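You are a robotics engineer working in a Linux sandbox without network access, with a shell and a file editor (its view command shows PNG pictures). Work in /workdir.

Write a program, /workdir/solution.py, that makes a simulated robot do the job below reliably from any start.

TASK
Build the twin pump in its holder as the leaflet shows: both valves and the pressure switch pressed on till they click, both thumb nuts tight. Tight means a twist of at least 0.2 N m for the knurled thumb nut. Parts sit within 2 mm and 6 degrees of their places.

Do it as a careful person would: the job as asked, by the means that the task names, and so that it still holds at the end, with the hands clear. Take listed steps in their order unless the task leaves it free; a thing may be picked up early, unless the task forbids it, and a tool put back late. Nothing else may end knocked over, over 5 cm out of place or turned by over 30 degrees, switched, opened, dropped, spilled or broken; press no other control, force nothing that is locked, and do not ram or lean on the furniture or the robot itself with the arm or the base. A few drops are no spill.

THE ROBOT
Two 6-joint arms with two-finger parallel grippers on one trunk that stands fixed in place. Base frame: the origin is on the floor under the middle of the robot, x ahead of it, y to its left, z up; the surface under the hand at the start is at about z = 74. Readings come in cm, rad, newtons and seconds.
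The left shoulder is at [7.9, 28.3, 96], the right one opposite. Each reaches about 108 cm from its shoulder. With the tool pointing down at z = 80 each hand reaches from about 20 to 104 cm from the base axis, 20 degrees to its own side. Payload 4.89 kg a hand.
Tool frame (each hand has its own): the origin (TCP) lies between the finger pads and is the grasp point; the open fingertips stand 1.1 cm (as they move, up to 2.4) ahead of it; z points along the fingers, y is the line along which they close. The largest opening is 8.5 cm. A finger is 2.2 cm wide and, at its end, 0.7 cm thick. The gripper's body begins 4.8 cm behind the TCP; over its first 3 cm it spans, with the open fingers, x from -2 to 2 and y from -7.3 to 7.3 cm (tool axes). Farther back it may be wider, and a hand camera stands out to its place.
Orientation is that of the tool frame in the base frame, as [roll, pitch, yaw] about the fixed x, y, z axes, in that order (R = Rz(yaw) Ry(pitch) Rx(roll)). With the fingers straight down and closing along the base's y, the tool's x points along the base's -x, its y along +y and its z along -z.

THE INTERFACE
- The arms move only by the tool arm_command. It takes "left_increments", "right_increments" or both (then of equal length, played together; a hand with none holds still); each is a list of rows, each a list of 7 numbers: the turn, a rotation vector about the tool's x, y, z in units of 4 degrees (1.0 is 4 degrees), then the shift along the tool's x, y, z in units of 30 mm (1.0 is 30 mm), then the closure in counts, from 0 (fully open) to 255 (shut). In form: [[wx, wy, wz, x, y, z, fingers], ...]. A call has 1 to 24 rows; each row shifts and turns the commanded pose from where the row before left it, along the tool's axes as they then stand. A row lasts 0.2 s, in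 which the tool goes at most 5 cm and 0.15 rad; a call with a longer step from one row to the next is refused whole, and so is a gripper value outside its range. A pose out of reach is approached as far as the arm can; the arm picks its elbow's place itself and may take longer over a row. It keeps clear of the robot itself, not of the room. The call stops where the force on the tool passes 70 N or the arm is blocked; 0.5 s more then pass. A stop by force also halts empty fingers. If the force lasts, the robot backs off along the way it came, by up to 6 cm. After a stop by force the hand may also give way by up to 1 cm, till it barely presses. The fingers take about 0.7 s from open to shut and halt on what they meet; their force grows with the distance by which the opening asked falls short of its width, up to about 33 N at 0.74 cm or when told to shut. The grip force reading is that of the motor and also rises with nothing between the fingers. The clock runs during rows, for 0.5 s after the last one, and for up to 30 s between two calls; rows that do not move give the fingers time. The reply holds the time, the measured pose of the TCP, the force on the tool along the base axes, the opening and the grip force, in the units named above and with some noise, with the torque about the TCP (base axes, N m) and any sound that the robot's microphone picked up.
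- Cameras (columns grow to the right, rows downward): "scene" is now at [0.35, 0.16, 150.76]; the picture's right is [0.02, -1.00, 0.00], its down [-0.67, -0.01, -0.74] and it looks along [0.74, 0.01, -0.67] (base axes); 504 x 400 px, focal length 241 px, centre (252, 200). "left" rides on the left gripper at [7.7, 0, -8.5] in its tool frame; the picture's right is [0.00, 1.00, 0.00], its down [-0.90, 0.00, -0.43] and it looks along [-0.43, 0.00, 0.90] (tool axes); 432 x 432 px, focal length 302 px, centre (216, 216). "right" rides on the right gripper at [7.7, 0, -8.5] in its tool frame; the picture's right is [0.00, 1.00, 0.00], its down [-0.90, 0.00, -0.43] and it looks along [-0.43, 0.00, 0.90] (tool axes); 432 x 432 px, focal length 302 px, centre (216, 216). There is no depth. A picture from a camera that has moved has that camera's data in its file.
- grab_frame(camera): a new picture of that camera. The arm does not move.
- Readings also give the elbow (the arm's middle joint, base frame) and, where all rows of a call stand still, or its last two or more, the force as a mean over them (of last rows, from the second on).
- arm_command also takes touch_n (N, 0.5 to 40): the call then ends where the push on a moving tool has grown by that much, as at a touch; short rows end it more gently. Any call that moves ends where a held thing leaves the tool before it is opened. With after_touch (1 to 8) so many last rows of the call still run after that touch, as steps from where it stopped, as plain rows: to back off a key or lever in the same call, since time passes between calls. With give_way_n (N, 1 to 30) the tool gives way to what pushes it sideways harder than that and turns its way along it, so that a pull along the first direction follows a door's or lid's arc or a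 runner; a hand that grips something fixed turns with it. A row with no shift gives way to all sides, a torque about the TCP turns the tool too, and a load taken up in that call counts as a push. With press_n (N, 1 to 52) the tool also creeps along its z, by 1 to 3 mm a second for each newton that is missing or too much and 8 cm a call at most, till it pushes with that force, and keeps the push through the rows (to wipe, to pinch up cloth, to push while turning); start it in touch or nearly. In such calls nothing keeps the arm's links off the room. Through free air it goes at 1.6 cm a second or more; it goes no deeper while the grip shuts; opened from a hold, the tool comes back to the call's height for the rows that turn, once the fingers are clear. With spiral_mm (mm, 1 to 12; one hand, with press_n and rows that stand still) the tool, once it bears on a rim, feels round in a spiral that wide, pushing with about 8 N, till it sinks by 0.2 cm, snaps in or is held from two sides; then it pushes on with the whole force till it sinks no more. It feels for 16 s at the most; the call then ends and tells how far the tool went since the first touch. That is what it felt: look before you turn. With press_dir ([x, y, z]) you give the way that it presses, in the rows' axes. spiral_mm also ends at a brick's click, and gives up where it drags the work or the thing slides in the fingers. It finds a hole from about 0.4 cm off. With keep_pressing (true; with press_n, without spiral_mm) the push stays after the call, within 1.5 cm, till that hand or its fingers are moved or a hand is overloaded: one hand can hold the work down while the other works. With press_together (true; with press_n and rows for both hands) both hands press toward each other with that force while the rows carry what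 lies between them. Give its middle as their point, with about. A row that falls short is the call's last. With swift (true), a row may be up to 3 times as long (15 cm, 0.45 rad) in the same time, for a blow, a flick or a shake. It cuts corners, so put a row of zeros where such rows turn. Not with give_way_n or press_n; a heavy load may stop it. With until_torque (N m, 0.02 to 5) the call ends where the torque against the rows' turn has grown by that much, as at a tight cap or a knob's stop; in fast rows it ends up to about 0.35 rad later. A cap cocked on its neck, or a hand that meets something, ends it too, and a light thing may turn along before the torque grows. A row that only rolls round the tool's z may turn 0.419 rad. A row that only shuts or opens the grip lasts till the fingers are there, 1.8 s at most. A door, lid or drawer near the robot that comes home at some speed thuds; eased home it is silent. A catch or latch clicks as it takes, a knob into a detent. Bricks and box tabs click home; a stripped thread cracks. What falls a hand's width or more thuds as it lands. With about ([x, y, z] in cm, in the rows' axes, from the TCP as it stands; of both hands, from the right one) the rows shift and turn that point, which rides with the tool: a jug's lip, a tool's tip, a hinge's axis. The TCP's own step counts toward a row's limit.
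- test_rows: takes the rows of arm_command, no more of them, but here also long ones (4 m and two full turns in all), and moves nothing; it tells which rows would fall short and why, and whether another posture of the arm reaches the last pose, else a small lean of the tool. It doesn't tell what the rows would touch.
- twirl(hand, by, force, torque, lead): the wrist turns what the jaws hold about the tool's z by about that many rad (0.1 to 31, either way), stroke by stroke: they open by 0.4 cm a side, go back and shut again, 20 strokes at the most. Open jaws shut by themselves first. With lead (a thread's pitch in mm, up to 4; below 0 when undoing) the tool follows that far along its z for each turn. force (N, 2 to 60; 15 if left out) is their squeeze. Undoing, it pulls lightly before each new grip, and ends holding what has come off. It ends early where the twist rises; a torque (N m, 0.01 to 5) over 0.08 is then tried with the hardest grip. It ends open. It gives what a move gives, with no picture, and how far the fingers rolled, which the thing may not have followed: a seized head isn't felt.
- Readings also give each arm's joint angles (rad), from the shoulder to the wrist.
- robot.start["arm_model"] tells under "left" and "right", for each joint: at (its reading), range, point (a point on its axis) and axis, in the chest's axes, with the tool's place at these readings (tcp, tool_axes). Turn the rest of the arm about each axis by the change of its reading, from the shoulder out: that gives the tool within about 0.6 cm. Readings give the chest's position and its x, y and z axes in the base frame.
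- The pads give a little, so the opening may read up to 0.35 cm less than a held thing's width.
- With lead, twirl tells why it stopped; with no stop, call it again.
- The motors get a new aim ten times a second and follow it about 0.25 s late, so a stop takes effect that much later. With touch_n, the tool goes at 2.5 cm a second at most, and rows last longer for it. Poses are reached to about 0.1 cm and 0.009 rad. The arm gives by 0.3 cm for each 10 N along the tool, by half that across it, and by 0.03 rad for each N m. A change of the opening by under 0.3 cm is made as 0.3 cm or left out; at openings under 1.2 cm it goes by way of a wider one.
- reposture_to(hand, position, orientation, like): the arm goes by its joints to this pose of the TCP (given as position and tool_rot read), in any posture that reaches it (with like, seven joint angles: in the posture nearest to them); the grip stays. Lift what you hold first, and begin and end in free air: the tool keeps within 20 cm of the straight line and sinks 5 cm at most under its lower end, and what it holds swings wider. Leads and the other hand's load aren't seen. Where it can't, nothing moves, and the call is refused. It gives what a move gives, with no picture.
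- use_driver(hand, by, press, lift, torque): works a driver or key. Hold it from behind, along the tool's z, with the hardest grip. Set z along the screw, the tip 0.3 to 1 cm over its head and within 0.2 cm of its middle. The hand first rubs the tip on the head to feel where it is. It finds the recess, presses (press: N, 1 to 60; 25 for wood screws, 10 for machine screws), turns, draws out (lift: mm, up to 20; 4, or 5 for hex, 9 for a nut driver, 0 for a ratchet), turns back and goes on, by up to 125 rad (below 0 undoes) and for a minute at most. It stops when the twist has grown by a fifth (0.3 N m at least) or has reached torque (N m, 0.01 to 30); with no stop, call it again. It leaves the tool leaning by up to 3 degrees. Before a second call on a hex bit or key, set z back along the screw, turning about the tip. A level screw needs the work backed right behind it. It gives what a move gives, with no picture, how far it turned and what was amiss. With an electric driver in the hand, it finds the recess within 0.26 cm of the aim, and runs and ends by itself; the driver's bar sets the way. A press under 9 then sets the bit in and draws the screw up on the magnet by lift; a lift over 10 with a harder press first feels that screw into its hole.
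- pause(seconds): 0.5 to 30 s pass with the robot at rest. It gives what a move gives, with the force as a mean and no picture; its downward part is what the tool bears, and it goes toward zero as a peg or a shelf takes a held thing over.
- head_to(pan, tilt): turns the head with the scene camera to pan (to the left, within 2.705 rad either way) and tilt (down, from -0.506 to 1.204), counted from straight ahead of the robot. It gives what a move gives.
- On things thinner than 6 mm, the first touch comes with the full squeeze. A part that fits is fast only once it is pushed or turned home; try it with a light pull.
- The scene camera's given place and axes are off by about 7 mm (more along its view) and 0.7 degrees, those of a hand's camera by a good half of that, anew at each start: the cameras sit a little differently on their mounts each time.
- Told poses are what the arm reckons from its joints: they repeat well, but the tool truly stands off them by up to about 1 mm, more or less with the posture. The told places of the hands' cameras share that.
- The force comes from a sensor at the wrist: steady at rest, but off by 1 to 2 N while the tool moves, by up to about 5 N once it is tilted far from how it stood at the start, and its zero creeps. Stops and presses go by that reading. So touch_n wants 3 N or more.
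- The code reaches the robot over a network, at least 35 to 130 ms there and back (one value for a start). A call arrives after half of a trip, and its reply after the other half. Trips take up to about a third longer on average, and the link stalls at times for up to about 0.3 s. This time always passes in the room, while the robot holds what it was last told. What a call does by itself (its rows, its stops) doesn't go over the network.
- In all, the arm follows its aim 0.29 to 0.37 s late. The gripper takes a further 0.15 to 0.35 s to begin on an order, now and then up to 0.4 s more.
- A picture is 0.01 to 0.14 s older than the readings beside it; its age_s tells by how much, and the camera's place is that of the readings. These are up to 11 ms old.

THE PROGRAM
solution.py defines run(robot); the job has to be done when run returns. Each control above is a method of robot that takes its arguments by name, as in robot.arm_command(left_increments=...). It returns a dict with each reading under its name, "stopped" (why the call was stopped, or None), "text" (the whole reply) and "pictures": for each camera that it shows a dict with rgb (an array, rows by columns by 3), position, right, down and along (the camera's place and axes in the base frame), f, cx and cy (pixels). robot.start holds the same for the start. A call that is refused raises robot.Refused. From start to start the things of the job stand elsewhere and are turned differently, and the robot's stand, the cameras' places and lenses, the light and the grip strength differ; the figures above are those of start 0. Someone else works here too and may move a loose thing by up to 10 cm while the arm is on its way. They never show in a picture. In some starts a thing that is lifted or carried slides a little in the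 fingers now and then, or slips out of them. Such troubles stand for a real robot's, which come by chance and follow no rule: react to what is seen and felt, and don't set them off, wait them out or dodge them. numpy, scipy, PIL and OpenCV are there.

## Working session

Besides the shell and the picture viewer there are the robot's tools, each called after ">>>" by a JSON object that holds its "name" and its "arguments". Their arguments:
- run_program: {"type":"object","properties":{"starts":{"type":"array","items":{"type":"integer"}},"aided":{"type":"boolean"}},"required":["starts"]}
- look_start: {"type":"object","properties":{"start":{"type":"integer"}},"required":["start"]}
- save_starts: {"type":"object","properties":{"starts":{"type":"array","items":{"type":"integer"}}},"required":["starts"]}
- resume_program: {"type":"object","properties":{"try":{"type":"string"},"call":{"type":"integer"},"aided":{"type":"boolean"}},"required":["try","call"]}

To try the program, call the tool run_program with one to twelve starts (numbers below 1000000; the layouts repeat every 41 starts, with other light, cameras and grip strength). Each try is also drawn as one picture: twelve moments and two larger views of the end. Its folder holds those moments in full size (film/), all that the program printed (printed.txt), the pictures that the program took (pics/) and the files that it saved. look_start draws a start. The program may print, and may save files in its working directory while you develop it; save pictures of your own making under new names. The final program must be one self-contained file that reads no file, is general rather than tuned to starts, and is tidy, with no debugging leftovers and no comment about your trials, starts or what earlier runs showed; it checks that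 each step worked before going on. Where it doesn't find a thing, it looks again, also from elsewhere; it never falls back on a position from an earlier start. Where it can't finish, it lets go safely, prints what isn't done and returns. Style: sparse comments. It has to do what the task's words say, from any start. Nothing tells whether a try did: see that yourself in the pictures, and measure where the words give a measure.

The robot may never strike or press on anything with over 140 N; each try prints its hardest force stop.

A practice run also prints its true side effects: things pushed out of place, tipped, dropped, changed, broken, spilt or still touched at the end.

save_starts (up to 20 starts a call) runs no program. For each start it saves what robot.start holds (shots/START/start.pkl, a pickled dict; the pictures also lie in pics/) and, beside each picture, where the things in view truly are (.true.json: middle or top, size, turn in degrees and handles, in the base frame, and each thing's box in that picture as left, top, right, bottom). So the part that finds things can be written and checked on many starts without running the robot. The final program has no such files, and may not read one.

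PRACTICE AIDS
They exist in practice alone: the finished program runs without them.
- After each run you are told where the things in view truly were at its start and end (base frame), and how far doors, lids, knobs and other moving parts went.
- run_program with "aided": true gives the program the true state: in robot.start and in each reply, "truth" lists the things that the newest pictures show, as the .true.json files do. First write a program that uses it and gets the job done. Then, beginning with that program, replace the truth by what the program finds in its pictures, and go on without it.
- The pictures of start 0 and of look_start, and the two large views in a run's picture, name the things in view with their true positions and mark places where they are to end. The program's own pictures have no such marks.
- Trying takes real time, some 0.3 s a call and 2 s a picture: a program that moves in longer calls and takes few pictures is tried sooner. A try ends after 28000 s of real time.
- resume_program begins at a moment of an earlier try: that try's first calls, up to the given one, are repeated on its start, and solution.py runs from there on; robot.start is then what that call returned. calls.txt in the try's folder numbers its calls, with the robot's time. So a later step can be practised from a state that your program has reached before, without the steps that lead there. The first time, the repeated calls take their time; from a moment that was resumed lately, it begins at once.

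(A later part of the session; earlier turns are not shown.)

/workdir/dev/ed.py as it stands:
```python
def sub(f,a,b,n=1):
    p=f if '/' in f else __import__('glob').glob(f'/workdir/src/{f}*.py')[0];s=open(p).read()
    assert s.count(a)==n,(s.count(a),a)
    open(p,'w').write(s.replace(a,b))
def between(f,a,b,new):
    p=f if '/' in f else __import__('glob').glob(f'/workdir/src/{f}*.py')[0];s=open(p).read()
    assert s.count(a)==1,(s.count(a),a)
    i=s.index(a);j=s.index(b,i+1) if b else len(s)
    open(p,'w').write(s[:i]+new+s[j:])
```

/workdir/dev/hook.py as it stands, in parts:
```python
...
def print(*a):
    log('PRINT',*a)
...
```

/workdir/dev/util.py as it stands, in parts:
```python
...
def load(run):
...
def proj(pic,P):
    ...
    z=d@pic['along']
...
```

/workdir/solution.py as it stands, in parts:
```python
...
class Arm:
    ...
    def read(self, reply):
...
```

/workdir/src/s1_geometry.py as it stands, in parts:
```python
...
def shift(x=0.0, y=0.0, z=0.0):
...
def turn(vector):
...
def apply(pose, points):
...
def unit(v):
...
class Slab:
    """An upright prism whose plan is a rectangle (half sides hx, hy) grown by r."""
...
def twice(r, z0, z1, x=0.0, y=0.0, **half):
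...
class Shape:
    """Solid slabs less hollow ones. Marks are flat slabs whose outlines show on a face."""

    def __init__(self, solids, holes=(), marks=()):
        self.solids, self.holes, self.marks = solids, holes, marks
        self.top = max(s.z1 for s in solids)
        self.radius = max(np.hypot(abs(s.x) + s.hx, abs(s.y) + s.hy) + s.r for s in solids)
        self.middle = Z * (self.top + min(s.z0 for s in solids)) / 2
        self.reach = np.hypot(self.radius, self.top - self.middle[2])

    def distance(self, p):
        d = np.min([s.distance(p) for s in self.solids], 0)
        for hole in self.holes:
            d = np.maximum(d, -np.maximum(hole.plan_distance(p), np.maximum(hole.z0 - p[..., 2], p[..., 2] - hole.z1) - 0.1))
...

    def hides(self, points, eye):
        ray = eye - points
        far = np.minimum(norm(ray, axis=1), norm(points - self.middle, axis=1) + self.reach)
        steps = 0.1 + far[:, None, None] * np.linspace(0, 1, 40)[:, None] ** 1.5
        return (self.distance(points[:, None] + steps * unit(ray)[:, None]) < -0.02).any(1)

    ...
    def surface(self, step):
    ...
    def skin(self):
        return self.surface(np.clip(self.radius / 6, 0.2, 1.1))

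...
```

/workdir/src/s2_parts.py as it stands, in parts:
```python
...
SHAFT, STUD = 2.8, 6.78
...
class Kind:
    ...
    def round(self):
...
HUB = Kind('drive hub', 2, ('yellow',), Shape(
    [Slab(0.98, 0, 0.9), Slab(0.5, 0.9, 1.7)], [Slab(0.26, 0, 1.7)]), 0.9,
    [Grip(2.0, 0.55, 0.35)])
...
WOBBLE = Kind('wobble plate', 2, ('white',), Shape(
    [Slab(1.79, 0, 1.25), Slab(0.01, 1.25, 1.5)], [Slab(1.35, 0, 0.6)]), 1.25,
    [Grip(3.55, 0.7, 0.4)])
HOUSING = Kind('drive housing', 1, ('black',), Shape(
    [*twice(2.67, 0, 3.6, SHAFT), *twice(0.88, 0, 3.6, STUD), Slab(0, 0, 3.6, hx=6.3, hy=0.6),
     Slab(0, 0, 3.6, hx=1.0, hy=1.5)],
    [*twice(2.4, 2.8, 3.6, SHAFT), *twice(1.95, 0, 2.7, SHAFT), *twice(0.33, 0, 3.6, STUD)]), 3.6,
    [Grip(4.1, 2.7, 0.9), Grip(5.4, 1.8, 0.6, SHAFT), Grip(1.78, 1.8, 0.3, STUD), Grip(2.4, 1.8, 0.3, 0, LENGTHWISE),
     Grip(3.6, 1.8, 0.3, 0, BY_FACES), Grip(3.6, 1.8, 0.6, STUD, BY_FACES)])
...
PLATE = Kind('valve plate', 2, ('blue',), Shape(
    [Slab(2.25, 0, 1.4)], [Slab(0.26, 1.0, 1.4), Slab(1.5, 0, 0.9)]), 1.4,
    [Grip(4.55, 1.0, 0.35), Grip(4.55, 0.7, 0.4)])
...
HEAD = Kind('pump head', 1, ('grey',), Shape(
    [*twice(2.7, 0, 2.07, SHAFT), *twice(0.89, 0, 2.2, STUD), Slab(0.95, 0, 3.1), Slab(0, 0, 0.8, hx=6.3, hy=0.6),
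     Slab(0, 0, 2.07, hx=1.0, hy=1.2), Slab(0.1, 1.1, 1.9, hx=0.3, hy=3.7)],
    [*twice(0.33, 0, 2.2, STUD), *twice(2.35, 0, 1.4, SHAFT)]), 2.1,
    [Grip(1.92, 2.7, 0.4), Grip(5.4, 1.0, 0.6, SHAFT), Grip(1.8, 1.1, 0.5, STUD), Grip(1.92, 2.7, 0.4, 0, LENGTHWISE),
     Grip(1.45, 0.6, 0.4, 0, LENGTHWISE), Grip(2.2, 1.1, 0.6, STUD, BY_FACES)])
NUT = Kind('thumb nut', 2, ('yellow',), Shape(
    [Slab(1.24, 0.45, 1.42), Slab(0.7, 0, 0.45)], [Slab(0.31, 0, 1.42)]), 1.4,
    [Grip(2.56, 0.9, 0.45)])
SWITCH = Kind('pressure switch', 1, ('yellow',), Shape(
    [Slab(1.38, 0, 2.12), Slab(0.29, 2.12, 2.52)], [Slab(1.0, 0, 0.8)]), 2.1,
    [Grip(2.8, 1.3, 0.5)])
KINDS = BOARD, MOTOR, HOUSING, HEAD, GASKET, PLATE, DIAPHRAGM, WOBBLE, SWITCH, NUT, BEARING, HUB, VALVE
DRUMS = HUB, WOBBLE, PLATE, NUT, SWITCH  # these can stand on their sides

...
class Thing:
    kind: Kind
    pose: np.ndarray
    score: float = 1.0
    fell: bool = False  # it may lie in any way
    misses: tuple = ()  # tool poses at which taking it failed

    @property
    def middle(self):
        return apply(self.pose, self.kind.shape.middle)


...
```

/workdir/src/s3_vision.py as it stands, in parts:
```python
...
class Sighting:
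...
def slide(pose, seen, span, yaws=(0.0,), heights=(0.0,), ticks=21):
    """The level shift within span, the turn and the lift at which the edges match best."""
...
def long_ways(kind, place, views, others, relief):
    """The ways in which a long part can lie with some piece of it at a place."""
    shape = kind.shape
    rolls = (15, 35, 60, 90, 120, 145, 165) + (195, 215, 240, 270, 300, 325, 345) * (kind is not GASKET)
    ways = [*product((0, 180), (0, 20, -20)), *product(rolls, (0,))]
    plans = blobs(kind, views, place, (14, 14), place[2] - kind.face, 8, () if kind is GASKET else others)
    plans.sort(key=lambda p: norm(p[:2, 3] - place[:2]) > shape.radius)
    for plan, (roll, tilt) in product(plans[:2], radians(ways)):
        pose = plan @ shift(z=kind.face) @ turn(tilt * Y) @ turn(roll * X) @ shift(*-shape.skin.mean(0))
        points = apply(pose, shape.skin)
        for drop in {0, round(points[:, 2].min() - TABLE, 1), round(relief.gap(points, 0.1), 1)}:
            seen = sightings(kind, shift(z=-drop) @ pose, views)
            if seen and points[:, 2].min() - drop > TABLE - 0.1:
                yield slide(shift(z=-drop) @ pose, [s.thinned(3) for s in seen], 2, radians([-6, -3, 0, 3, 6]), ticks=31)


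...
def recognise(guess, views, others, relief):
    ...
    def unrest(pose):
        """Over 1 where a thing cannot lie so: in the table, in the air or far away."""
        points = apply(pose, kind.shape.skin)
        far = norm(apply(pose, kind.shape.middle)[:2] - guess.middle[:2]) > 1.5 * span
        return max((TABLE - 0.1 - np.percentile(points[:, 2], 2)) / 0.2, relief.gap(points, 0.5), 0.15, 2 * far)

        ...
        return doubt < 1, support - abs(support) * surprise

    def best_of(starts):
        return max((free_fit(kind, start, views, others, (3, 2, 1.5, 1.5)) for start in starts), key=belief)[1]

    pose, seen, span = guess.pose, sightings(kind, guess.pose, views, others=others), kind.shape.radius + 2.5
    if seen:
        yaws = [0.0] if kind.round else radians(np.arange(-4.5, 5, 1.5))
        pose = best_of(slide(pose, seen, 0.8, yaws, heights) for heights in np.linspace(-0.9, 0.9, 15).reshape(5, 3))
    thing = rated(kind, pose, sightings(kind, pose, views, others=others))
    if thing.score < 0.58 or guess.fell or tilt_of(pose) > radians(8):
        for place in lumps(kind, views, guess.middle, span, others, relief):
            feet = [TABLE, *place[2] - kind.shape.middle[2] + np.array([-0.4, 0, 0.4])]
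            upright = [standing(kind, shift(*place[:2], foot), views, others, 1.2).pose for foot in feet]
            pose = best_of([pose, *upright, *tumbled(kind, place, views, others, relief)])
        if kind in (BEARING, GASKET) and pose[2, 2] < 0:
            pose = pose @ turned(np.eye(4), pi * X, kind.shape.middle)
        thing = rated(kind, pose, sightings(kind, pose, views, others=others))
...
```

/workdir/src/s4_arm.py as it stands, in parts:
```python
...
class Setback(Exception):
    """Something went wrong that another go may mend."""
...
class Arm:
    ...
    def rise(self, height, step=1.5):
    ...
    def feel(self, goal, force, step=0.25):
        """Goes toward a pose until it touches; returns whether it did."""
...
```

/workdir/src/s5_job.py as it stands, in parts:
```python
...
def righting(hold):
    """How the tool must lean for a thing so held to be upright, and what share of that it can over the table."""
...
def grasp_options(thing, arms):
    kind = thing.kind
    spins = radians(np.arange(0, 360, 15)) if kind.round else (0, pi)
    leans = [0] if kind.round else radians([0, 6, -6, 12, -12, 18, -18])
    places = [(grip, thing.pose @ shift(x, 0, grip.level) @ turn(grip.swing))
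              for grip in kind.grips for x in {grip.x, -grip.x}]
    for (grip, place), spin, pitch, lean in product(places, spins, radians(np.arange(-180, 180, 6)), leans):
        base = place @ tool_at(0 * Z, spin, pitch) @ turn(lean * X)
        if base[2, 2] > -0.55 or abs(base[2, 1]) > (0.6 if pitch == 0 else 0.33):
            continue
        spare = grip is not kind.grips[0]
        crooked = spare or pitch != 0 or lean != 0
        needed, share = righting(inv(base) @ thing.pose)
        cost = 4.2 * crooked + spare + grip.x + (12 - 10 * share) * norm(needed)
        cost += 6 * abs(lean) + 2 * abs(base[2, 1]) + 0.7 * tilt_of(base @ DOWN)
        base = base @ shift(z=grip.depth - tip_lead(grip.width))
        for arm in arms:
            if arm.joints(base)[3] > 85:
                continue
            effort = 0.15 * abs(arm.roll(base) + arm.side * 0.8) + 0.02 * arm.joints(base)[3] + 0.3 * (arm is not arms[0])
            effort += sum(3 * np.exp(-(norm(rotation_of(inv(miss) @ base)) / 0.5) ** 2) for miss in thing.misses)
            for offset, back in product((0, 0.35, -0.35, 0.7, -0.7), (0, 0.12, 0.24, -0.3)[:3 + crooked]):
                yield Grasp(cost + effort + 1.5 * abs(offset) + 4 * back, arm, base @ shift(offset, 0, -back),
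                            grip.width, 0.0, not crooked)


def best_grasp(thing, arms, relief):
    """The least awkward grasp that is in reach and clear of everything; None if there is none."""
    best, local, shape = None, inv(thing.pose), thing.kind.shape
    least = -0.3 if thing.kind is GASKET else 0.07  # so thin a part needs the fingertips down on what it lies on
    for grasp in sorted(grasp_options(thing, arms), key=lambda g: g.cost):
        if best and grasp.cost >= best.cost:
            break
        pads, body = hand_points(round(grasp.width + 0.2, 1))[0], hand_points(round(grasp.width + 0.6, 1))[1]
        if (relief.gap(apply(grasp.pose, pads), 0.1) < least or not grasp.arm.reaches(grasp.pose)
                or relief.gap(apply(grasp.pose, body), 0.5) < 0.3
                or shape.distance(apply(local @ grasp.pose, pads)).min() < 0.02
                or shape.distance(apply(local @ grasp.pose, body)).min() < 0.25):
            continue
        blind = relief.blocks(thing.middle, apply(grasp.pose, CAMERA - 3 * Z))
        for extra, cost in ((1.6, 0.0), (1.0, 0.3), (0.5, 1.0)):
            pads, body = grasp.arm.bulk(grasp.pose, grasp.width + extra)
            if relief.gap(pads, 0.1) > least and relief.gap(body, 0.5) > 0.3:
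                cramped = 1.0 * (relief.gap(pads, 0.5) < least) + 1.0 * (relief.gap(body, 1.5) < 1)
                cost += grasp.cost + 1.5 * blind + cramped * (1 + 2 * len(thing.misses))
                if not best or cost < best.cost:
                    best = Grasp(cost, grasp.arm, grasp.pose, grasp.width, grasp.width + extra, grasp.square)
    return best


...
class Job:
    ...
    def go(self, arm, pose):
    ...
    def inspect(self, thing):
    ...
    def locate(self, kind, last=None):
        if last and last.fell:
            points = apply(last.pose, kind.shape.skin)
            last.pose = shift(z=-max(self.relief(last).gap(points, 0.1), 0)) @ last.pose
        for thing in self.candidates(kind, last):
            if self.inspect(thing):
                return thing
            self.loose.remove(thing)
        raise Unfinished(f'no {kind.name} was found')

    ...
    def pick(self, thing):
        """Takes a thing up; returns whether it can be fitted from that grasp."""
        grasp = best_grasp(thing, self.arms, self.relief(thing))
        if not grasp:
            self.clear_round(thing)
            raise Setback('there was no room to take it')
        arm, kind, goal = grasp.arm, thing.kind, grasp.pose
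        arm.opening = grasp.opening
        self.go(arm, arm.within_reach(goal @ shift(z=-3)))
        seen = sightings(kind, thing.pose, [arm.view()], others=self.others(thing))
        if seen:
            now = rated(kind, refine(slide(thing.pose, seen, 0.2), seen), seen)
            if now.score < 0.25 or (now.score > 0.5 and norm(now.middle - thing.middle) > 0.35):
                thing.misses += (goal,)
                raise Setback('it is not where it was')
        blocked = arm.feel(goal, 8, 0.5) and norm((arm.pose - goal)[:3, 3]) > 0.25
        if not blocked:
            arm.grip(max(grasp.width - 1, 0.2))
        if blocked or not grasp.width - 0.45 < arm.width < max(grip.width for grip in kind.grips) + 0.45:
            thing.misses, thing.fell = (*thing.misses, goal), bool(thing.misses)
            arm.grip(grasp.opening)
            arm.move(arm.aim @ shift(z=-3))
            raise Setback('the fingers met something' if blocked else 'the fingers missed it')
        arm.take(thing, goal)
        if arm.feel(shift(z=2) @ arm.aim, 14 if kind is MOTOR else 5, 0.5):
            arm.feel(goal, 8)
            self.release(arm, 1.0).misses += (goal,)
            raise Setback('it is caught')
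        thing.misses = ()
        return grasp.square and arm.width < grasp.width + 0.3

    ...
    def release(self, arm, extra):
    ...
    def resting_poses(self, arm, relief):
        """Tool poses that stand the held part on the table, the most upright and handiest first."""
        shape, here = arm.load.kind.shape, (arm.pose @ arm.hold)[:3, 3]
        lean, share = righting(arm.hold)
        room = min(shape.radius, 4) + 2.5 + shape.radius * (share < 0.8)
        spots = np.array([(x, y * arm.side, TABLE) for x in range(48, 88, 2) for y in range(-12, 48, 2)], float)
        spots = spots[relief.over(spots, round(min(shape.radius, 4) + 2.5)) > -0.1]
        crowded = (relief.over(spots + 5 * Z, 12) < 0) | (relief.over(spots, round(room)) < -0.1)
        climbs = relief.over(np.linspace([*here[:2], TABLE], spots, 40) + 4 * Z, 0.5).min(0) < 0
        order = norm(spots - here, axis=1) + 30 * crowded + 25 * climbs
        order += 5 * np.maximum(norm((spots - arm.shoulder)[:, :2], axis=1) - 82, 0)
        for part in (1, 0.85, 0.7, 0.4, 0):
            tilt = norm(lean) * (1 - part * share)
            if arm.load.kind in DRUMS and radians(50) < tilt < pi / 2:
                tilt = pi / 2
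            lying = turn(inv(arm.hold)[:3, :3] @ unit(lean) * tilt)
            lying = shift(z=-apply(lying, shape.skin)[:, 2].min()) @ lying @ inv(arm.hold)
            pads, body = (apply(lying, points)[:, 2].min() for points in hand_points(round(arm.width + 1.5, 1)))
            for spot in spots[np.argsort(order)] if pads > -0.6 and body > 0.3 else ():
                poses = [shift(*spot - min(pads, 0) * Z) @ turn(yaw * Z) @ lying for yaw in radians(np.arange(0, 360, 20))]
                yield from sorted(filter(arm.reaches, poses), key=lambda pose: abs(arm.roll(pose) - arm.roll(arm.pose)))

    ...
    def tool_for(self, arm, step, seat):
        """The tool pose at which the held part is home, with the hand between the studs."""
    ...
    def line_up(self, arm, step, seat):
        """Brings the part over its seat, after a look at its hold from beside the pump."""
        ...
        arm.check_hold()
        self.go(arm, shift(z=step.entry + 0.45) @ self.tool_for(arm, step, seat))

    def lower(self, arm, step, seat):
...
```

```bash
cd /workdir; dev/dr 034; echo; grep -n -B14 -A12 "passed its limit" runs/034_start24/log.txt | cut -c1-260; echo; grep -n -B8 -A6 "passed its limit" runs/034_start13/log.txt | cut -c1-260; echo; grep -n -A50 "== drive housing" runs/034_start22/log.txt | cut -c1-200
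```

```text
## start1: unit@276+184[Db.] hub@460+233[D?S?.] hub@693+121[.Dn] bearing@814+115[D?] bearing@929+111[D?] plate@1040+161[D?S] plate@1201+84[D] housing@1285+157[DD] diaphragm@1442+50[D] plate@1591+83[D] valve@1674+176[...] valve@1850+212[Dn...] gasket@2062+98[D] head@2160+212[DD.] nut@2372+434[D?..S] switch@3036+293[D?...] 
## start13: unit@193+268[.SDb.] hub@516+79[D] plate@704+110[D?] plate@814+83[S] housing@897+265[DDS.] diaphragm@1209+80[D] plate@1289+118[D.] gasket@1554+461[DSSSSFm.] head@2015+143[DD] switch@2622+143[D?] 
## start2: hub@324+117[D?] hub@441+123[D.r] bearing@564+112[D?] plate@771+115[D?] housing@886+261[DD?.] diaphragm@1147+51[D] diaphragm@1198+116[D?] plate@1314+115[D?] valve@1483+287[D?..] valve@1770+154[D?.] gasket@1924+119[D] head@2043+216[D.D] switch@2715+190[D?.] 
## start22: unit@272+98[D] hub@370+79[D] hub@449+158[DSS] bearing@607+114[D?] plate@770+80[D] housing@899+1921[DD??????r?r?rr????rrrrrrrrrrrr?r????r?rrrr FAIL] 
## start24: unit@208+95[D] hub@303+113[D?] hub@416+110[D?] bearing@526+112[FS?] bearing@638+77[D] plate@715+69[w] plate@784+97[.] housing@881+764[DD?.?????????? FAIL] 
## start27: bearing@448+100[w?] housing@710+172[DD] diaphragm@882+89[D] diaphragm@971+143[m.D] plate@1114+89[Dn] plate@1203+73[D] valve@1276+288[D????.] valve@1564+115[D.] gasket@1679+193[.D.] head@1872+686[D.D..w..w....] nut@2558+365[D?..] nut@2923+283[D?] switch@3206+129[D?] 
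## start33: unit@134+136[t.] plate@511+113[D?] housing@624+161[DD] diaphragm@785+67[w] plate@944+79[D] gasket@1146+97[D] head@1243+210[DD.] nut@1453+410[D?w..] nut@1863+412[.SDn..] 
## start36: bearing@420+109[D?] plate@529+105[D?] plate@634+84[D] housing@718+223[DD.] diaphragm@941+163[D?.] diaphragm@1104+104[D?] valve@1302+90[D] gasket@1438+94[D] head@1532+148[DD] nut@1680+378[D?..] nut@2058+259[.] switch@2317+103[D] 
## start39: hub@233+184[SD.rS] bearing@417+85[.] bearing@502+134[D?] plate@636+112[D?] plate@748+221[w?.D?] housing@969+217[DSD] diaphragm@1186+114[D.] diaphragm@1300+204[D?Snmn] plate@1504+78[Dn] plate@1582+74[D] gasket@1759+151[D.] head@1910+572[DD.....w.S] nut@2482+353[D?.] nut@2835+252[.] switch@3087+167[D?S] 
## start9: hub@240+155[Dn.] bearing@508+94[S] plate@658+132[D?] housing@790+234[DD.] diaphragm@1073+84[.] plate@1203+83[D] valve@1342+351[D?.....] gasket@1693+101[D] head@1794+147[DD] nut@2166+237[n] switch@2403+110[D] 

50-478#218  found 84 86 drive hub [78. 27.] 0.70
51-492#224  seen [87, 88, 89] drive hub fell [78.24 26.62 74.  ] y-109.6 t0.0 s0.73 TRUE [78.3, 26.6] 74.0 y-121 t0
52-492#224  grasp drive hub left c1.3 [78.24 26.62 76.62] y-49.6 l[0. 0.] open3.6 square
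53-503#229  held 91 [0.11 0.   2.56] up[0. 0.] y-30.0 w 1.83
54-509#232  hover 92  world [80.84 -7.89 84.39] y-150.0 t0.3 TRUE [80.8, -7.9] 84.4 y-157 t1
55-516#235  lower ok [-0.03  0.04 -0.02] F [-0.8  0.8  1.8]
56-526#241  seen [93, 94] drive hub  [74.44 -7.87 81.28] y98.9 t0.0 s0.78 TRUE [74.4, -7.8] 81.2 y-157 t0
57-526#241  SEATED [-0.03  0.01  0.03] y8.8 t0.0
58-526#241 == bearing 2.8
59-534#245  seat 95 [74.45 -2.23 82.17] y90.0 t0.0 moved [ 0.01 -0.02  0.02]
60-542#249  seen [97, 98] bearing  [64.24 21.09 74.  ] y-15.2 t0.0 s0.85 TRUE [64.2, 21.1] 74.0 y94 t0
61-542#249  grasp bearing left c1.0 [64.24 21.09 76.53] y-60.2 l[0. 0.] open4.2 square
62-550#254  held 100 [0.04 0.   2.52] up[0. 0.] y-45.0 w 2.4
63-556#257  hover 101  world [67.97 -2.26 84.64] y-44.8 t0.1 TRUE [68.0, -2.2] 84.6 y67 t0
64:558#258    ! left stopped in row 7 (left hand): the force on the tool passed its limit at 70 N (the readings are from after the stop); the commanded pose is now the measured one   [74.52 -2.36 85.97] y-89.8 l[-0.  -0.1] 1.32 [-1.   1.2  0.7]
65-558#258 PRINT bearing: it slipped out of the fingers; trying again
66-575#265  seen [102, 103, 104] bearing fell None 
67-589#271  found 105 107 bearing [69. -1.] 0.84
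68-601#277  seen [108, 109, 110] bearing fell [69.06 -1.45 74.  ] y11.0 t0.0 s0.89 
69-601#277  grasp bearing left c3.0 [68.71 -1.43 76.53] y-4.0 l[0. 0.] open4.2 square
70-614#282  held 112 [-0.37 -0.    2.49] up[0. 0.] y-15.0 w 2.4
71-620#285  hover 113  world [67.88 -2.16 84.55] y-74.7 t0.2 TRUE [67.9, -2.2] 84.5 y114 t180
72-627#289  lower ok [-0.04  0.01 -0.15] F [0.4 0.5 1.4]
73-638#295  seen [114, 115] bearing  [74.43 -2.22 82.14] y93.7 t0.0 s0.74 TRUE [74.4, -2.2] 82.1 y113 t180
74-638#295  SEATED [-0.01  0.03 -0.02] y3.7 t0.0
75-638#295 == bearing -2.8
76-646#299  seat 116 [74.54 -7.79 82.18] y90.0 t0.0 moved [0.09 0.07 0.03]

238-1762#770    ! left stopped in row 3 (left hand): the held thing left the tool; the commanded pose is now the measured one   [ 79.83 -13.16  76.95] y-179.3 l[-0.   6.2] 0.47 [0.5 0.3 0.5]
239-1762#770 PRINT gasket: it slipped out of the fingers; trying again
240-1791#779  seen [268, 269, 270] gasket fell [ 79.84 -13.19  74.  ] y91.0 t0.0 s0.67 TRUE [79.8, -13.2] 74.0 y-89 t0
241-1791#779  grasp gasket left c6.6 [ 79.63 -13.19  76.27] y-179.0 l[0. 6.] open3.0 CROOKED
242-1830#787  held 272 [-0.02  0.    2.53] up[6. 0.] y-0.0 w 1.4
243-1832#788 PRINT gasket: it slipped out of the fingers; trying again
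244-1863#798  seen [273, 274, 275] gasket fell [ 79.52 -13.29  74.  ] y90.9 t0.0 s0.63 TRUE [79.5, -13.2] 74.0 y-89 t0
245-1863#798  grasp gasket left c6.6 [ 79.3  -13.3   76.27] y-179.1 l[0. 6.] open3.0 CROOKED
246:1900#806    ! left stopped in row 1 (left hand): the force on the tool passed its limit at 70 N (the readings are from after the stop); the commanded pose is now the measured one   [ 79.52 -13.21  76.9 ] y-179.0 l[0.1 6.3] 0.07 [0.58 0.56 5.18]
247-1904#808 PRINT gasket: the fingers missed it; trying again
248-1924#815  seen [277, 278] gasket  [ 79.46 -13.25  74.  ] y91.1 t0.0 s0.70 TRUE [79.4, -13.2] 74.0 y-89 t0
249-1924#815  grasp gasket right c6.9 [ 79.92 -13.24  76.35] y1.1 l[-0. 12.] open3.0 CROOKED
250-1936#820  held 280 [-0.04  0.    2.64] up[11.9 -0. ] y0.0 w 1.15
251-1946#826  set down [ 84.7  -14.91  79.57] y-50.3 l[ 0.2 11.8]
252-1963#833  seen [281, 282, 283] gasket fell [ 84.2  -14.31  74.  ] y40.1 t0.0 s0.66 TRUE [84.2, -14.3] 74.0 y-140 t0

115:899#437 == drive housing 0
116-906#441  seat 168 [69.46 -5.   81.03] y90.1 t0.0 moved [ 0.02  0.02 -0.12]
117-923#447  seen [170, 171] drive housing  [ 45.99 -20.16  74.  ] y74.8 t0.0 s0.74 TRUE [46.0, -20.1] 74.0 y-106 t0
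118-923#447  grasp drive housing right c0.7 [ 45.99 -20.16  78.02] y74.8 l[0. 0.] open5.7 square
119-937#452  held 173 [0.   0.   4.03] up[0. 0.] y0.0 w 4.08
120-942#454  DROP [58.41 -9.02 89.  ] y86.0 l[0.2 0.1]
121-942#454 PRINT drive housing: DROPPED; trying again
122-958#461  seen [174, 175, 176] drive housing fell [ 54.17 -12.79  74.  ] y82.7 t0.0 s0.65 TRUE [54.2, -12.7] 74.0 y-98 t0
123-958#461  grasp drive housing right c1.0 [ 54.17 -12.79  78.02] y82.7 l[0. 0.] open5.7 square
124-985#466  held 178 [0.   0.   4.07] up[0. 0.] y0.0 w 4.08
125-990#469  hover 179  world [62.99 -5.08 90.41] y90.0 t0.1 TRUE [63.0, -5.1] 90.4 y-90 t0
126-993#470  DROP [69.49 -5.04 93.28] y90.0 l[-0.2 -0.1]
127-993#470 PRINT drive housing: DROPPED; trying again
128-1009#477  seen [180, 181, 182] drive housing fell None TRUE [69.5, -4.9] 81.1 y-90 t0
129-1027#483  found 183 185 
130-1042#489  seen [186, 187, 188] drive housing fell None TRUE [69.5, -4.9] 81.1 y-90 t0
131-1068#495  seen [189, 190, 191] drive housing fell None TRUE [69.5, -4.9] 81.1 y-90 t0
132-1118#504  seen [192, 193, 194] drive housing fell None TRUE [69.5, -4.9] 81.1 y-90 t0
133-1196#553  found 195 218 
134-1275#602  found 219 242 
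135-1300#610  seen [243, 244, 245] drive housing fell None TRUE [69.5, -4.9] 81.1 y-90 t0
136-1332#617  seen [246, 247, 248] drive housing fell None TRUE [69.5, -4.9] 81.1 y-90 t0
137-1422#668  found 249 272 
138-1433#674  seen [273, 274, 275] drive housing fell [122.49  29.49  75.53] y90.1 t36.9 s0.63 TRUE [69.5, -4.9] 81.1 y-90 t0
139-1433#674  grasp drive housing None
140-1433#674 PRINT drive housing: there was no room to take it; trying again
141-1455#680  found 276 278 
142-1465#686  seen [279, 280, 281] drive housing fell None TRUE [69.5, -4.9] 81.1 y-90 t0
143-1498#692  seen [282, 283, 284] drive housing fell [122.42  32.86  75.56] y93.8 t36.9 s0.58 TRUE [69.5, -4.9] 81.1 y-90 t0
144-1498#692  grasp drive housing None
145-1498#692 PRINT drive housing: there was no room to take it; trying again
146-1521#698  found 285 287 
147-1530#704  seen [288, 289, 290] drive housing fell None TRUE [69.5, -4.9] 81.1 y-90 t0
148-1552#710  seen [291, 292, 293] drive housing fell [123.84  24.39  78.97] y95.5 t143.3 s0.66 TRUE [69.5, -4.9] 81.1 y-90 t0
149-1552#710  grasp drive housing None
150-1552#710 PRINT drive housing: there was no room to take it; trying again
151-1574#716  found 294 296 
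152-1583#722  seen [297, 298, 299] drive housing fell [122.87  27.97  75.2 ] y85.9 t36.9 s0.58 TRUE [69.5, -4.9] 81.1 y-90 t0
153-1583#722  grasp drive housing None
154-1583#722 PRINT drive housing: there was no room to take it; trying again
155-1606#728  found 300 302 
156-1615#734  seen [303, 304, 305] drive housing fell None TRUE [69.5, -4.9] 81.1 y-90 t0
157-1640#740  seen [306, 307, 308] drive housing fell None TRUE [69.5, -4.9] 81.1 y-90 t0
158-1744#790  found 309 332 
159-1822#839  found 333 356 
160-1840#847  seen [357, 358, 359] drive housing fell None TRUE [69.5, -4.9] 81.1 y-90 t0
161-1877#855  seen [360, 361, 362] drive housing fell None TRUE [69.5, -4.9] 81.1 y-90 t0
162-1972#906  found 363 386 
163-1983#912  seen [387, 388, 389] drive housing fell [120.99  44.41  76.6 ] y99.0 t37.0 s0.58 TRUE [69.5, -4.9] 81.1 y-90 t0
164-1983#912  grasp drive housing None
165-1983#912 PRINT drive housing: there was no room to take it; trying again
```

```bash
cd /workdir; grep -n -A26 "== drive housing" runs/034_start24/log.txt | cut -c1-220;  grep -n -A62 "== pump head" runs/034_start27/log.txt | cut -c1-160
```

```text
115:881#412 == drive housing 0
116-888#416  seat 156 [74.5  -5.01 81.07] y90.2 t0.0 moved [ 0.05  0.03 -0.08]
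117-896#420  seen [158, 159] drive housing  [ 68.09 -33.47  74.  ] y116.4 t0.0 s0.76 TRUE [68.1, -33.5] 74.0 y116 t0
118-896#420  grasp drive housing right c1.2 [ 68.09 -33.47  78.02] y116.4 l[0. 0.] open5.7 square
119-913#426  held 161 [0.   0.   4.09] up[0. 0.] y0.0 w 4.08
120-917#428  DROP [ 68.07 -22.38  81.62] y106.3 l[-0.1 -0.1]
121-917#428 PRINT drive housing: DROPPED; trying again
122-930#434  seen [162, 163, 164] drive housing fell [ 68.09 -29.94  74.  ] y113.1 t0.0 s0.73 TRUE [68.2, -30.0] 74.0 y113 t0
123-930#434  grasp drive housing right c1.2 [ 68.09 -29.94  78.02] y113.1 l[0. 0.] open5.7 square
124-960#440  held 166 [0.   0.   4.07] up[0. 0.] y0.0 w 4.08
125-966#443  hover 167  world [68.01 -5.08 90.43] y90.0 t0.3 TRUE [68.0, -5.1] 90.4 y90 t0
126-968#444  DROP [74.5  -5.06 93.32] y90.0 l[-0.1  0.2]
127-968#444 PRINT drive housing: DROPPED; trying again
128-984#451  seen [168, 169, 170] drive housing fell None TRUE [59.4, -2.5] 74.0 y53 t180
129-1020#457  found 171 173 
130-1035#463  seen [174, 175, 176] drive housing fell [59.4  -2.49 77.61] y52.8 t179.4 s0.63 TRUE [59.4, -2.5] 74.0 y53 t180
131-1035#463  grasp drive housing right c27.4 [57.25 -5.29 76.61] y52.6 l[  0.6 -42.3] open7.0 CROOKED
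132-1065#468  held 178 [-3.29 -0.    1.56] up[38.3 -0. ] y0.0 w 5.4
133-1078#473    ! right  thud, thud  [48.82 -5.16 89.29] y80.6 l[ 0.1 54.8] 6.96 [ 0.1 -0.5  0. ]
134-1078#473  set down [48.82 -5.16 89.29] y80.6 l[ 0.1 54.8]
135-1097#481  seen [179, 180, 181] drive housing fell None TRUE [24.2, -34.1] 0.0 y34 t0
136-1123#487  found 182 184 
137-1138#493  seen [185, 186, 187] drive housing fell None TRUE [24.2, -34.1] 0.0 y34 t0
138-1169#499  seen [188, 189, 190] drive housing fell None TRUE [24.2, -34.1] 0.0 y34 t0
139-1198#505  seen [191, 192, 193] drive housing fell None TRUE [24.2, -34.1] 0.0 y34 t0
140-1283#555  found 194 217 
141-1360#604  found 218 241 
244:1872#894 == pump head 0
245-1880#898  seat 326 [ 74.52 -10.08  85.07] y90.1 t0.0 moved [-0.01 -0.02 -0.06]
246-1889#902  seen [328, 329] pump head  [ 79.5  -47.34  74.  ] y80.2 t0.0 s0.63 TRUE [79.5, -47.3] 74.0 y-100 t0
247-1889#902  grasp pump head right c1.4 [ 79.5  -47.34  78.72] y80.2 l[0. 0.] open3.5 square
248-1899#907  held 331 [0.01 0.   4.69] up[0. 0.] y0.0 w 1.93
249-1905#909  DROP [ 81.1  -10.12  95.05] y90.0 l[-0.3 -0.3]
250-1905#909 PRINT pump head: DROPPED; trying again
251-1918#915  seen [332, 333, 334] pump head fell [ 82.99 -14.72  74.  ] y106.9 t0.0 s0.64 TRUE [83.0, -14.7] 74.0 y-73 t0
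252-1918#915  grasp pump head right c7.3 [ 83.11 -15.12  78.68] y106.9 l[ -0. -12.] open3.5 CROOKED
253-1950#921  held 336 [0.55 0.   4.85] up[-11.9   0. ] y0.0 w 1.93
254-1959#926  set down [ 84.09 -29.1   81.83] y100.2 l[  0.3 -12.1]
255-1972#932  seen [337, 338, 339] pump head fell [ 83.91 -28.05  74.  ] y100.2 t0.0 s0.66 TRUE [83.9, -28.0] 74.0 y-80 t0
256-1972#932  grasp pump head right c1.5 [ 83.91 -28.05  78.72] y100.2 l[0. 0.] open3.5 square
257-2001#938  held 341 [-0.04  0.    4.8 ] up[0. 0.] y0.0 w 1.93
258-2006#941  hover 342  world [ 80.9  -10.14  90.48] y90.4 t0.3 TRUE [80.9, -10.2] 90.4 y-90 t0
259-2009#942  DROP [ 74.4  -10.2   94.09] y90.4 l[0.3 0.1]
260-2009#942 PRINT pump head: DROPPED; trying again
261-2024#949  seen [343, 344, 345] pump head fell [87.01 -9.86 76.85] y78.2 t179.6 s0.73 TRUE [87.0, -9.8] 74.0 y-102 t180
262-2024#949  grasp pump head right c28.1 [87.43 -7.84 76.68] y78.2 l[ -0.  -42.4] open7.0 CROOKED
263-2054#954  held 347 [ 1.45  0.   -1.62] up[38.3  0. ] y0.0 w 5.4
264-2067#959  set down [ 76.57 -29.51  83.74] y60.0 l[ 0.1 54.8]
265-2084#966  seen [348, 349, 350] pump head fell [ 69.35 -43.99  76.96] y77.6 t179.6 s0.64 TRUE [69.4, -44.0] 74.0 y-102 t180
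266-2084#966  grasp pump head right c25.7 [ 68.33 -43.78  78.24] y-12.5 l[  0.3 -48.2] open3.0 CROOKED
267-2109#972  held 352 [ 0.28 -0.    1.64] up[42.6 -0. ] y0.0 w 1.4
268-2121#977  set down [ 73.57 -45.17  82.3 ] y-10.2 l[-0.1 54.9]
269-2139#984  seen [353, 354, 355] pump head fell [ 64.61 -42.5   77.03] y74.8 t180.0 s0.66 
270-2139#984  grasp pump head right c25.7 [ 63.61 -42.23  78.3 ] y-15.2 l[ -0. -48.] open3.0 CROOKED
271-2161#986 PRINT pump head: it is not where it was; trying again
272-2168#990  seen [357, 358] pump head  [ 64.65 -42.5   76.99] y74.5 t179.5 s0.61 
273-2168#990  grasp pump head right c27.7 [ 65.2  -40.51  76.81] y74.3 l[  0.5 -42. ] open7.0 CROOKED
274-2187#995  held 360 [ 1.49  0.   -1.53] up[38.3  0. ] y0.0 w 5.4
275-2200#1000  set down [ 63.21 -36.71  83.54] y99.8 l[ 0. 55.]
276-2214#1006  seen [361, 362, 363] pump head fell [ 59.56 -50.31  77.04] y61.6 t179.5 s0.67 TRUE [59.6, -50.4] 74.0 y-118 t180
277-2214#1006  grasp pump head right c25.6 [ 58.65 -49.83  78.32] y-28.6 l[  0.5 -47.8] open3.0 CROOKED
278-2239#1011  held 365 [0.33 0.   1.69] up[42.6 -0. ] y0.0 w 1.24
279-2252#1016  set down [ 66.29 -49.65  82.17] y-29.7 l[ 0.3 55. ]
280-2270#1023  seen [366, 367, 368] pump head fell [ 55.16 -42.83  77.01] y65.3 t179.9 s0.67 TRUE [55.1, -42.8] 74.0 y-115 t180
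281-2270#1023  grasp pump head right c25.5 [ 54.21 -42.39  78.29] y-24.7 l[ -0.  -48.1] open3.0 CROOKED
282-2290#1025 PRINT pump head: it is not where it was; trying again
283-2297#1029  seen [370, 371] pump head  [ 55.16 -42.89  76.96] y65.4 t179.4 s0.64 TRUE [55.1, -42.8] 74.0 y-115 t180
284-2297#1029  grasp pump head right c27.4 [ 56.02 -41.01  76.8 ] y65.2 l[  0.4 -42.4] open7.0 CROOKED
285-2319#1035  held 373 [ 1.45 -0.   -1.5 ] up[38.3  0. ] y0.0 w 5.4
286-2332#1040  set down [ 55.08 -36.73  83.6 ] y99.8 l[-0.2 55.2]
287-2345#1046  seen [374, 375, 376] pump head fell [ 50.76 -50.28  77.  ] y46.8 t179.6 s0.68 
288-2345#1046  grasp pump head right c25.5 [ 50.   -49.58  78.29] y-43.3 l[  0.3 -47.7] open3.0 CROOKED
289-2368#1051  held 378 [ 0.36 -0.    1.7 ] up[42.6  0. ] y0.0 w 1.28
290-2381#1056  set down [ 52.49 -52.89  82.18] y-70.1 l[ 0.3 55. ]
291-2399#1063  seen [379, 380, 381] pump head fell [ 48.66 -40.36  76.98] y3.3 t179.8 s0.67 
292-2399#1063  grasp pump head right c25.9 [ 48.73 -41.4   78.25] y93.3 l[  0.1 -48.1] open3.0 CROOKED
293-2423#1068  held 383 [0.31 0.   1.67] up[42.6 -0. ] y0.0 w 1.31
294-2436#1073  set down [ 43.29 -34.4   82.19] y129.8 l[-0.3 55.5]
295-2450#1079  seen [384, 385, 386] pump head fell [ 50.59 -44.24  76.96] y36.1 t179.8 s0.63 TRUE [50.6, -44.2] 74.0 y-144 t180
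296-2450#1079  grasp pump head right c25.7 [ 49.98 -43.41  78.24] y-53.9 l[  0.2 -47.8] open3.0 CROOKED
297-2476#1084  held 388 [ 0.4  -0.    1.69] up[42.6  0. ] y0.0 w 1.28
298-2489#1089  set down [ 47.46 -50.89  82.23] y-109.6 l[ 0.8 54.9]
299-2507#1096  seen [389, 390, 391] pump head fell [ 48.63 -47.83  74.  ] y159.0 t0.0 s0.68 TRUE [48.6, -47.8] 74.0 y159 t0
300-2507#1096  grasp pump head right c0.7 [ 48.63 -47.83  78.72] y-21.0 l[0. 0.] open3.5 square
301-2531#1101  held 393 [0.05 0.   4.71] up[0. 0.] y-0.0 w 1.93
302-2542#1106  hover 394  world [ 67.93 -10.06  90.42] y-89.7 t0.3 TRUE [67.9, -10.1] 90.3 y-89 t1
303-2548#1108  lower ok [ 0.03  0.06 -0.01] F [-0.4 -1.4  0.4]
304-2558#1114  seen [395, 396] pump head  [ 74.5  -10.08  85.05] y90.2 t0.0 s0.63 TRUE [74.5, -10.0] 85.1 y-89 t0
305-2558#1114  SEATED [ 0.01 -0.01  0.01] y0.0 t0.0
306-2558#1114 == thumb nut 6.78
```

```bash
cd /workdir/dev && python3 - <<'EOF'
from ed import *
# (a)
sub('s5',"""        self.go(arm, shift(z=step.entry + 0.45) @ self.tool_for(arm, step, seat))
""","""        home = self.tool_for(arm, step, seat)
        self.go(arm, shift(z=step.entry + 1.7) @ home)
        if arm.feel(shift(z=step.entry + 0.45) @ home, 8, 0.5):
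            arm.rise(1.5)
            raise Setback('it meets the pump too early')
""")
# (b)
sub('s5',"""        arm, kind, goal = grasp.arm, thing.kind, grasp.pose
        arm.opening = grasp.opening
""","""        arm, kind, goal = grasp.arm, thing.kind, grasp.pose
        thing.tries += (goal,)
        arm.opening = grasp.opening
""")
sub('s5',"""                thing.misses += (goal,)
                raise Setback('it is not""","""                raise Setback('it is not""")
sub('s5',"thing.misses, thing.fell = (*thing.misses, goal), bool(thing.misses)","thing.fell = len(thing.tries) > 1")
sub('s5',"self.release(arm, 1.0).misses += (goal,)","self.release(arm, 1.0)")
sub('s5',"thing.misses = ()","thing.tries = ()")
sub('s5',"for miss in thing.misses)","for miss in thing.tries)")
sub('s5',"len(thing.misses)","len(thing.tries)")
sub('s2',"misses: tuple = ()  # tool poses at which taking it failed","tries: tuple = ()   # the grasps tried since it was last lifted")
# (c)
sub('s3',"""        pose = best_of(slide(pose, seen, 0.8, yaws, heights) for heights in np.linspace(-0.9, 0.9, 15).reshape(5, 3))
""","""        heights = np.arange(0.9, -1 - guess.fell * kind.shape.radius, -0.1286)
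        pose = best_of(slide(pose, seen, 0.8, yaws, some) for some in np.array_split(heights, 5))
""")
# (d)
sub('s5',"""            if self.inspect(thing):
                return thing
""","""            if min(norm((thing.middle - arm.shoulder)[:2]) for arm in self.arms) < 112 and self.inspect(thing):
                return thing
""")
# (e)
sub('s2',"DRUMS = HUB, WOBBLE, PLATE, NUT, SWITCH","DRUMS = HUB, WOBBLE, HOUSING, PLATE, HEAD, NUT, SWITCH")
sub('s1',"""    def hides(self""","""    def foot(self, pose):
        \"\"\"The height at which the shape bears, leaving out thin spurs.\"\"\"
        heights = apply(pose, self.skin)[:, 2]
        return max(heights.min(), np.percentile(heights, 2) - 0.1)

    def hides(self""")
sub('s3',"np.percentile(points[:, 2], 2)","kind.shape.foot(pose)")
sub('s5',"""        cost += 6 * abs(lean)""","""        cost += 0 if kind.round else 8 * (1 - share) * abs(base[:3, :3] @ needed @ thing.pose[:3, 1])
        cost += 6 * abs(lean)""")
sub('s5',"""        shape, here = arm.load.kind.shape, (arm.pose @ arm.hold)[:3, 3]
        lean, share = righting(arm.hold)
""","""        kind, shape, here = arm.load.kind, arm.load.kind.shape, (arm.pose @ arm.hold)[:3, 3]
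        lean, share = righting(arm.hold)
        axis = inv(arm.hold)[:3, :3] @ unit(lean)
""")
sub('s5',"""        for part in (1, 0.85""","""        order += 3 * (share < 0.8) * np.maximum(64 - spots[:, 0], 0)  # what may topple stays off the table's edge
        for part in (1, 0.85""")
sub('s5',"if arm.load.kind in DRUMS and radians(50)","if kind in DRUMS and (kind.round or abs(axis[0]) > 0.98) and radians(50)")
sub('s5',"""            lying = turn(inv(arm.hold)[:3, :3] @ unit(lean) * tilt)
            lying = shift(z=-apply(lying, shape.skin)[:, 2].min()) @ lying @ inv(arm.hold)
""","""            lying = shift(z=-shape.foot(turn(tilt * axis))) @ turn(tilt * axis) @ inv(arm.hold)
""")
EOF
cat > t35.py <<'EOF'
from lib import *
for k in KINDS:
    print(k.name,len(k.shape.skin),[[round(float(k.shape.foot(turn(radians(t)*a))-apply(turn(radians(t)*a),k.shape.skin)[:,2].min()),2) for t in (0,10,25,45,82,90,140,180)] for a in (X,Y)])
EOF
python3 t35.py
```

```text
seal board 418 [[0.0, 0.0, 0.0, 0.0, 0.0, 0.0, 0.0, 0.0], [0.0, 0.0, 0.0, 0.0, 0.0, 0.0, 0.0, 0.0]]
motor unit 576 [[0.0, 0.06, 0.29, 0.55, 0.0, 0.0, 0.86, 0.97], [0.0, 0.22, 0.68, 0.71, 0.66, 0.59, 2.09, 0.97]]
drive housing 306 [[0.0, 0.0, 0.04, 0.13, 0.03, 0.0, 0.11, 0.0], [0.0, 0.14, 0.47, 0.72, 0.28, 0.16, 0.76, 0.0]]
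pump head 267 [[0.0, 0.0, 0.04, 0.0, 0.86, 0.96, 0.5, 0.0], [0.0, 0.14, 0.48, 0.74, 0.31, 0.16, 0.79, 0.0]]
gasket 138 [[0.0, 0.0, 0.0, 0.0, 0.0, 0.0, 0.0, 0.0], [0.0, 0.02, 0.2, 0.16, 0.16, 0.16, 0.17, 0.0]]
valve plate 480 [[0.0, 0.0, 0.06, 0.17, 0.03, 0.0, 0.14, 0.0], [0.0, 0.0, 0.06, 0.17, 0.03, 0.0, 0.14, 0.0]]
diaphragm 480 [[0.0, 0.0, 0.06, 0.11, 0.01, 0.01, 0.12, 0.0], [0.0, 0.0, 0.06, 0.11, 0.01, 0.01, 0.12, 0.0]]
wobble plate 517 [[0.0, 0.0, 0.03, 0.11, 0.0, 0.0, 0.09, 0.15], [0.0, 0.0, 0.03, 0.11, 0.0, 0.0, 0.09, 0.15]]
pressure switch 861 [[0.0, 0.0, 0.03, 0.06, 0.03, 0.0, 0.07, 0.1], [0.0, 0.0, 0.03, 0.06, 0.03, 0.0, 0.07, 0.1]]
thumb nut 760 [[0.0, 0.0, 0.02, 0.05, 0.0, 0.0, 0.04, 0.0], [0.0, 0.0, 0.02, 0.05, 0.0, 0.0, 0.04, 0.0]]
bearing 476 [[0.0, 0.0, 0.0, 0.05, 0.0, 0.0, 0.04, 0.0], [0.0, 0.0, 0.0, 0.05, 0.0, 0.0, 0.04, 0.0]]
drive hub 564 [[0.0, 0.0, 0.0, 0.04, 0.0, 0.0, 0.05, 0.0], [0.0, 0.0, 0.0, 0.04, 0.0, 0.0, 0.05, 0.0]]
umbrella valve 492 [[0.0, 0.0, 0.0, 0.03, 0.03, 0.03, 0.03, 0.0], [0.0, 0.0, 0.0, 0.03, 0.03, 0.03, 0.03, 0.0]]
```

```bash
cd /workdir/dev && python3 - <<'EOF'
from ed import *
between('s1',"    def foot(self","    def hides(self","")
sub('s1','''Marks are flat slabs whose outlines show on a face."""

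    def __init__(self, solids, holes=(), marks=()):
        self.solids, self.holes, self.marks = solids, holes, marks
''','''Marks are flat slabs whose outlines show on a face; spurs bear no weight."""

    def __init__(self, solids, holes=(), marks=(), spurs=()):
        self.body, self.solids, self.holes, self.marks = solids, [*solids, *spurs], holes, marks
''')
sub('s1',"return self.surface(np.clip(self.radius / 6, 0.2, 1.1))","return Shape(self.body, self.holes).surface(np.clip(self.radius / 6, 0.2, 1.1))")
sub('s2',"""     Slab(0, 0, 2.07, hx=1.0, hy=1.2), Slab(0.1, 1.1, 1.9, hx=0.3, hy=3.7)],
    [*twice(0.33, 0, 2.2, STUD), *twice(2.35, 0, 1.4, SHAFT)]), 2.1,""","""     Slab(0, 0, 2.07, hx=1.0, hy=1.2)],
    [*twice(0.33, 0, 2.2, STUD), *twice(2.35, 0, 1.4, SHAFT)], spurs=[Slab(0.1, 1.1, 1.9, hx=0.3, hy=3.7)]), 2.1,""")
sub('s3',"kind.shape.foot(pose)","points[:, 2].min()")
sub('s5',"""            lying = shift(z=-shape.foot(turn(tilt * axis))) @ turn(tilt * axis) @ inv(arm.hold)
""","""            lying = shift(z=-apply(turn(tilt * axis), shape.skin)[:, 2].min()) @ turn(tilt * axis) @ inv(arm.hold)
""")
EOF
sed -i "s/^C=\[/C=[('034_start22',[180,181,182],HOUSING),/" t32.py; python3 t32.py q 0 1 2 4 7 8; cat x_flip.py; cat rec
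```

```text
0 034_start22 drive housing guess [69.494 -5.031 90.493] ([69.5, -4.9, 82.9], -90.0, 0)
  => (array([69.399, -4.986, 82.88 ]), 0, np.float64(0.66)) 20.5
1 033_start2 pump head guess [63.105 -4.949 81.609] ([64.3, -9.1, 76.4], -87.0, 140)
  => (array([64.255, -9.049, 76.25 ]), 140, np.float64(0.6)) 31.2
2 033_start2 pump head guess [ 64.305 -11.249  75.1  ] ([64.3, -9.1, 76.4], -87.0, 140)
  => (array([64.253, -9.078, 76.346]), 139, np.float64(0.64)) 26.9
4 033_start24 gasket guess [81.66  -4.948 74.21 ] ([84.7, -9.7, 75.0], -101.0, 17)
  => (array([84.618, -9.656, 75.043]), 18, np.float64(0.71)) 27.3
7 033_start36 bearing guess [69.557  7.743 83.353] ([67.2, 7.7, 81.5], -150.0, 0)
  => (array([67.225,  7.771, 81.576]), 0, np.float64(0.68)) 2.3
8 033_start8 diaphragm guess [69.611 -2.755 85.364] ([69.5, 2.8, 84.4], -138.0, 0)
  => (array([69.729, -2.783, 84.959]), 0, np.float64(0.45)) 1.9

def upset(job,kind,goes,sideways):
    global grasp_options
    plain=grasp_options
    def wrong(thing,arms):
        for g in plain(thing,arms):
            l,share=righting(inv(g.pose)@thing.pose)
            g.cost+=-(12-10*share)*norm(l)+60-(20*abs(l[0])-3*abs(l[1]) if sideways else 12*abs(l[1])-3*abs(l[0]));yield g
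    thing=None
    for go in range(goes+3):
        try:
            job.free_hands();thing=job.locate(kind,thing if thing in job.loose else None)
            if goes==0 or tilt_of(thing.pose)>2.4: return thing
            grasp_options=wrong
            try: job.pick(thing)
            finally: grasp_options=plain
            a=job.arms[0];l,_=righting(a.hold);R=job.relief(cell=.5);here=(a.pose@a.hold)[:3,3];best=None
            spots=np.array([(x,y*a.side,TABLE) for x in range(52,84,3) for y in range(-6,45,3)],float)
            spots=spots[R.over(spots,round(kind.shape.radius+2.5))>-.1]
            for deg in ([90-np.degrees(norm(l))] if kind in(NUT,HOUSING) and norm(l)<1.2 else [])+[52,45,38,30]:
              for sp in sorted(spots,key=lambda s:norm(s-here)):
                for yaw in sorted(radians(np.arange(0,360,30)),key=lambda y:abs(wrap(y-yaw_and_lean(a.pose)[0]))):
                    T=turn(yaw*Z)@turn(-unit(l*[-1,1,1])*radians(deg))@DOWN
                    T2=turn(yaw*Z)@turn(unit(l*[-1,1,1])*radians(deg))@DOWN
                    T=max((T,T2),key=lambda T:tilt_of(T@a.hold))
                    P=apply(T@a.hold,kind.shape.skin);pads,body=hand_points(round(a.width+1.5,1))
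                    T=shift(*(sp-P.mean(0))[:2],TABLE+.1-min(P[:,2].min(),apply(T,pads)[:,2].min(),apply(T,body)[:,2].min()-.4))@T
                    if a.reaches(T) and R.gap(a.bulk(T,a.width+1.5)[1],1.5)>.3: best=T;break
                if best is not None: break
              if best is not None: break
            if best is None: log('no upset pose');continue
            job.go(a,shift(z=1.7)@best);a.feel(best,5);job.release(a,2.5).fell=True
            goes-=1
        except Setback as e: print(f'{kind.name}: {e}; trying again')
    return thing
def recover(job,kind,thing):
    for go in range(8):
        try:
            job.free_hands()
            if go: thing=job.locate(kind,thing if thing in job.loose else None)
            if tilt_of(thing.pose)<.05 and thing.pose[2,3]<TABLE+.1:
                log('RECOVERED',kind.name,go);return
            job.pick(thing)
        except Setback as e: print(f'{kind.name}: {e}; trying again')
    log('NOT RECOVERED',kind.name)
def experiment(robot):
    job=Job(robot);job.survey();k=int(robot.start['left_position'][0]*100+.5)
    ALL=[(HOUSING,2,0),(MOTOR,1,1),(WOBBLE,2,0),(SWITCH,2,0)]*3
    log('GROUP',k%3)
    for kind,goes,side in ALL[k%3*4:][:4]:
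        log('== upset',kind.name)
        try:
            t=upset(job,kind,goes,side);log('== recover',kind.name);recover(job,kind,t)
        except Unfinished as e: print(str(e))
    job.stand_clear()
#!/usr/bin/env python3
import sys,glob,re
for d in sorted(glob.glob(f'/workdir/runs/{sys.argv[1]}*')):
    print('\n##',d[-11:],end='')
    for l in open(d+'/log.txt'):
        w=l.split()
        if '==' in l: print('\n'+' '.join(w[3:])+':' if 'upset' in l else ' ||',end='')
        elif ' seen ' in l:
            m=re.search(r' t([\d.]+) s([\d.]+)',l);t=re.search(r'TRUE.* t(\d+)',l)
            print(f" {re.search(r'[0-9]+',w[2])[0]}:"+(f't{float(m[1]):.0f}' if m else 'None')+(f'({t[1]})' if t else ''),end='')
        elif ' grasp ' in l: m=re.search(r' l\[(.*?)\]',l);print(' g['+','.join(str(round(float(x))) for x in m[1].split())+']' if m else ' NOGRASP',end='')
        elif 'set down' in l: print(' d['+','.join(str(round(float(x))) for x in re.search(r' l\[(.*?)\]',l)[1].split())+']',end='')
        elif 'PRINT' in l: print(' <'+l.split(': ')[-1].split(';')[0].strip()+'>',end='')
        elif 'RECOVERED' in l: print(' NOT' if 'NOT' in l else ' OK',end='')
        elif 'Error' in l: print(l,end='')
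```

```bash
cd /workdir && sed -i 's/^    ALL=.*/    ALL=[(HOUSING,2,0),(HEAD,2,0),(HOUSING,2,1),(HEAD,2,1)]*3/' dev/x_flip.py && dev/mk dev/x_flip.py && python3 -c "import ast;ast.parse(open('solution.py').read())"
```

```text
(no output)
```

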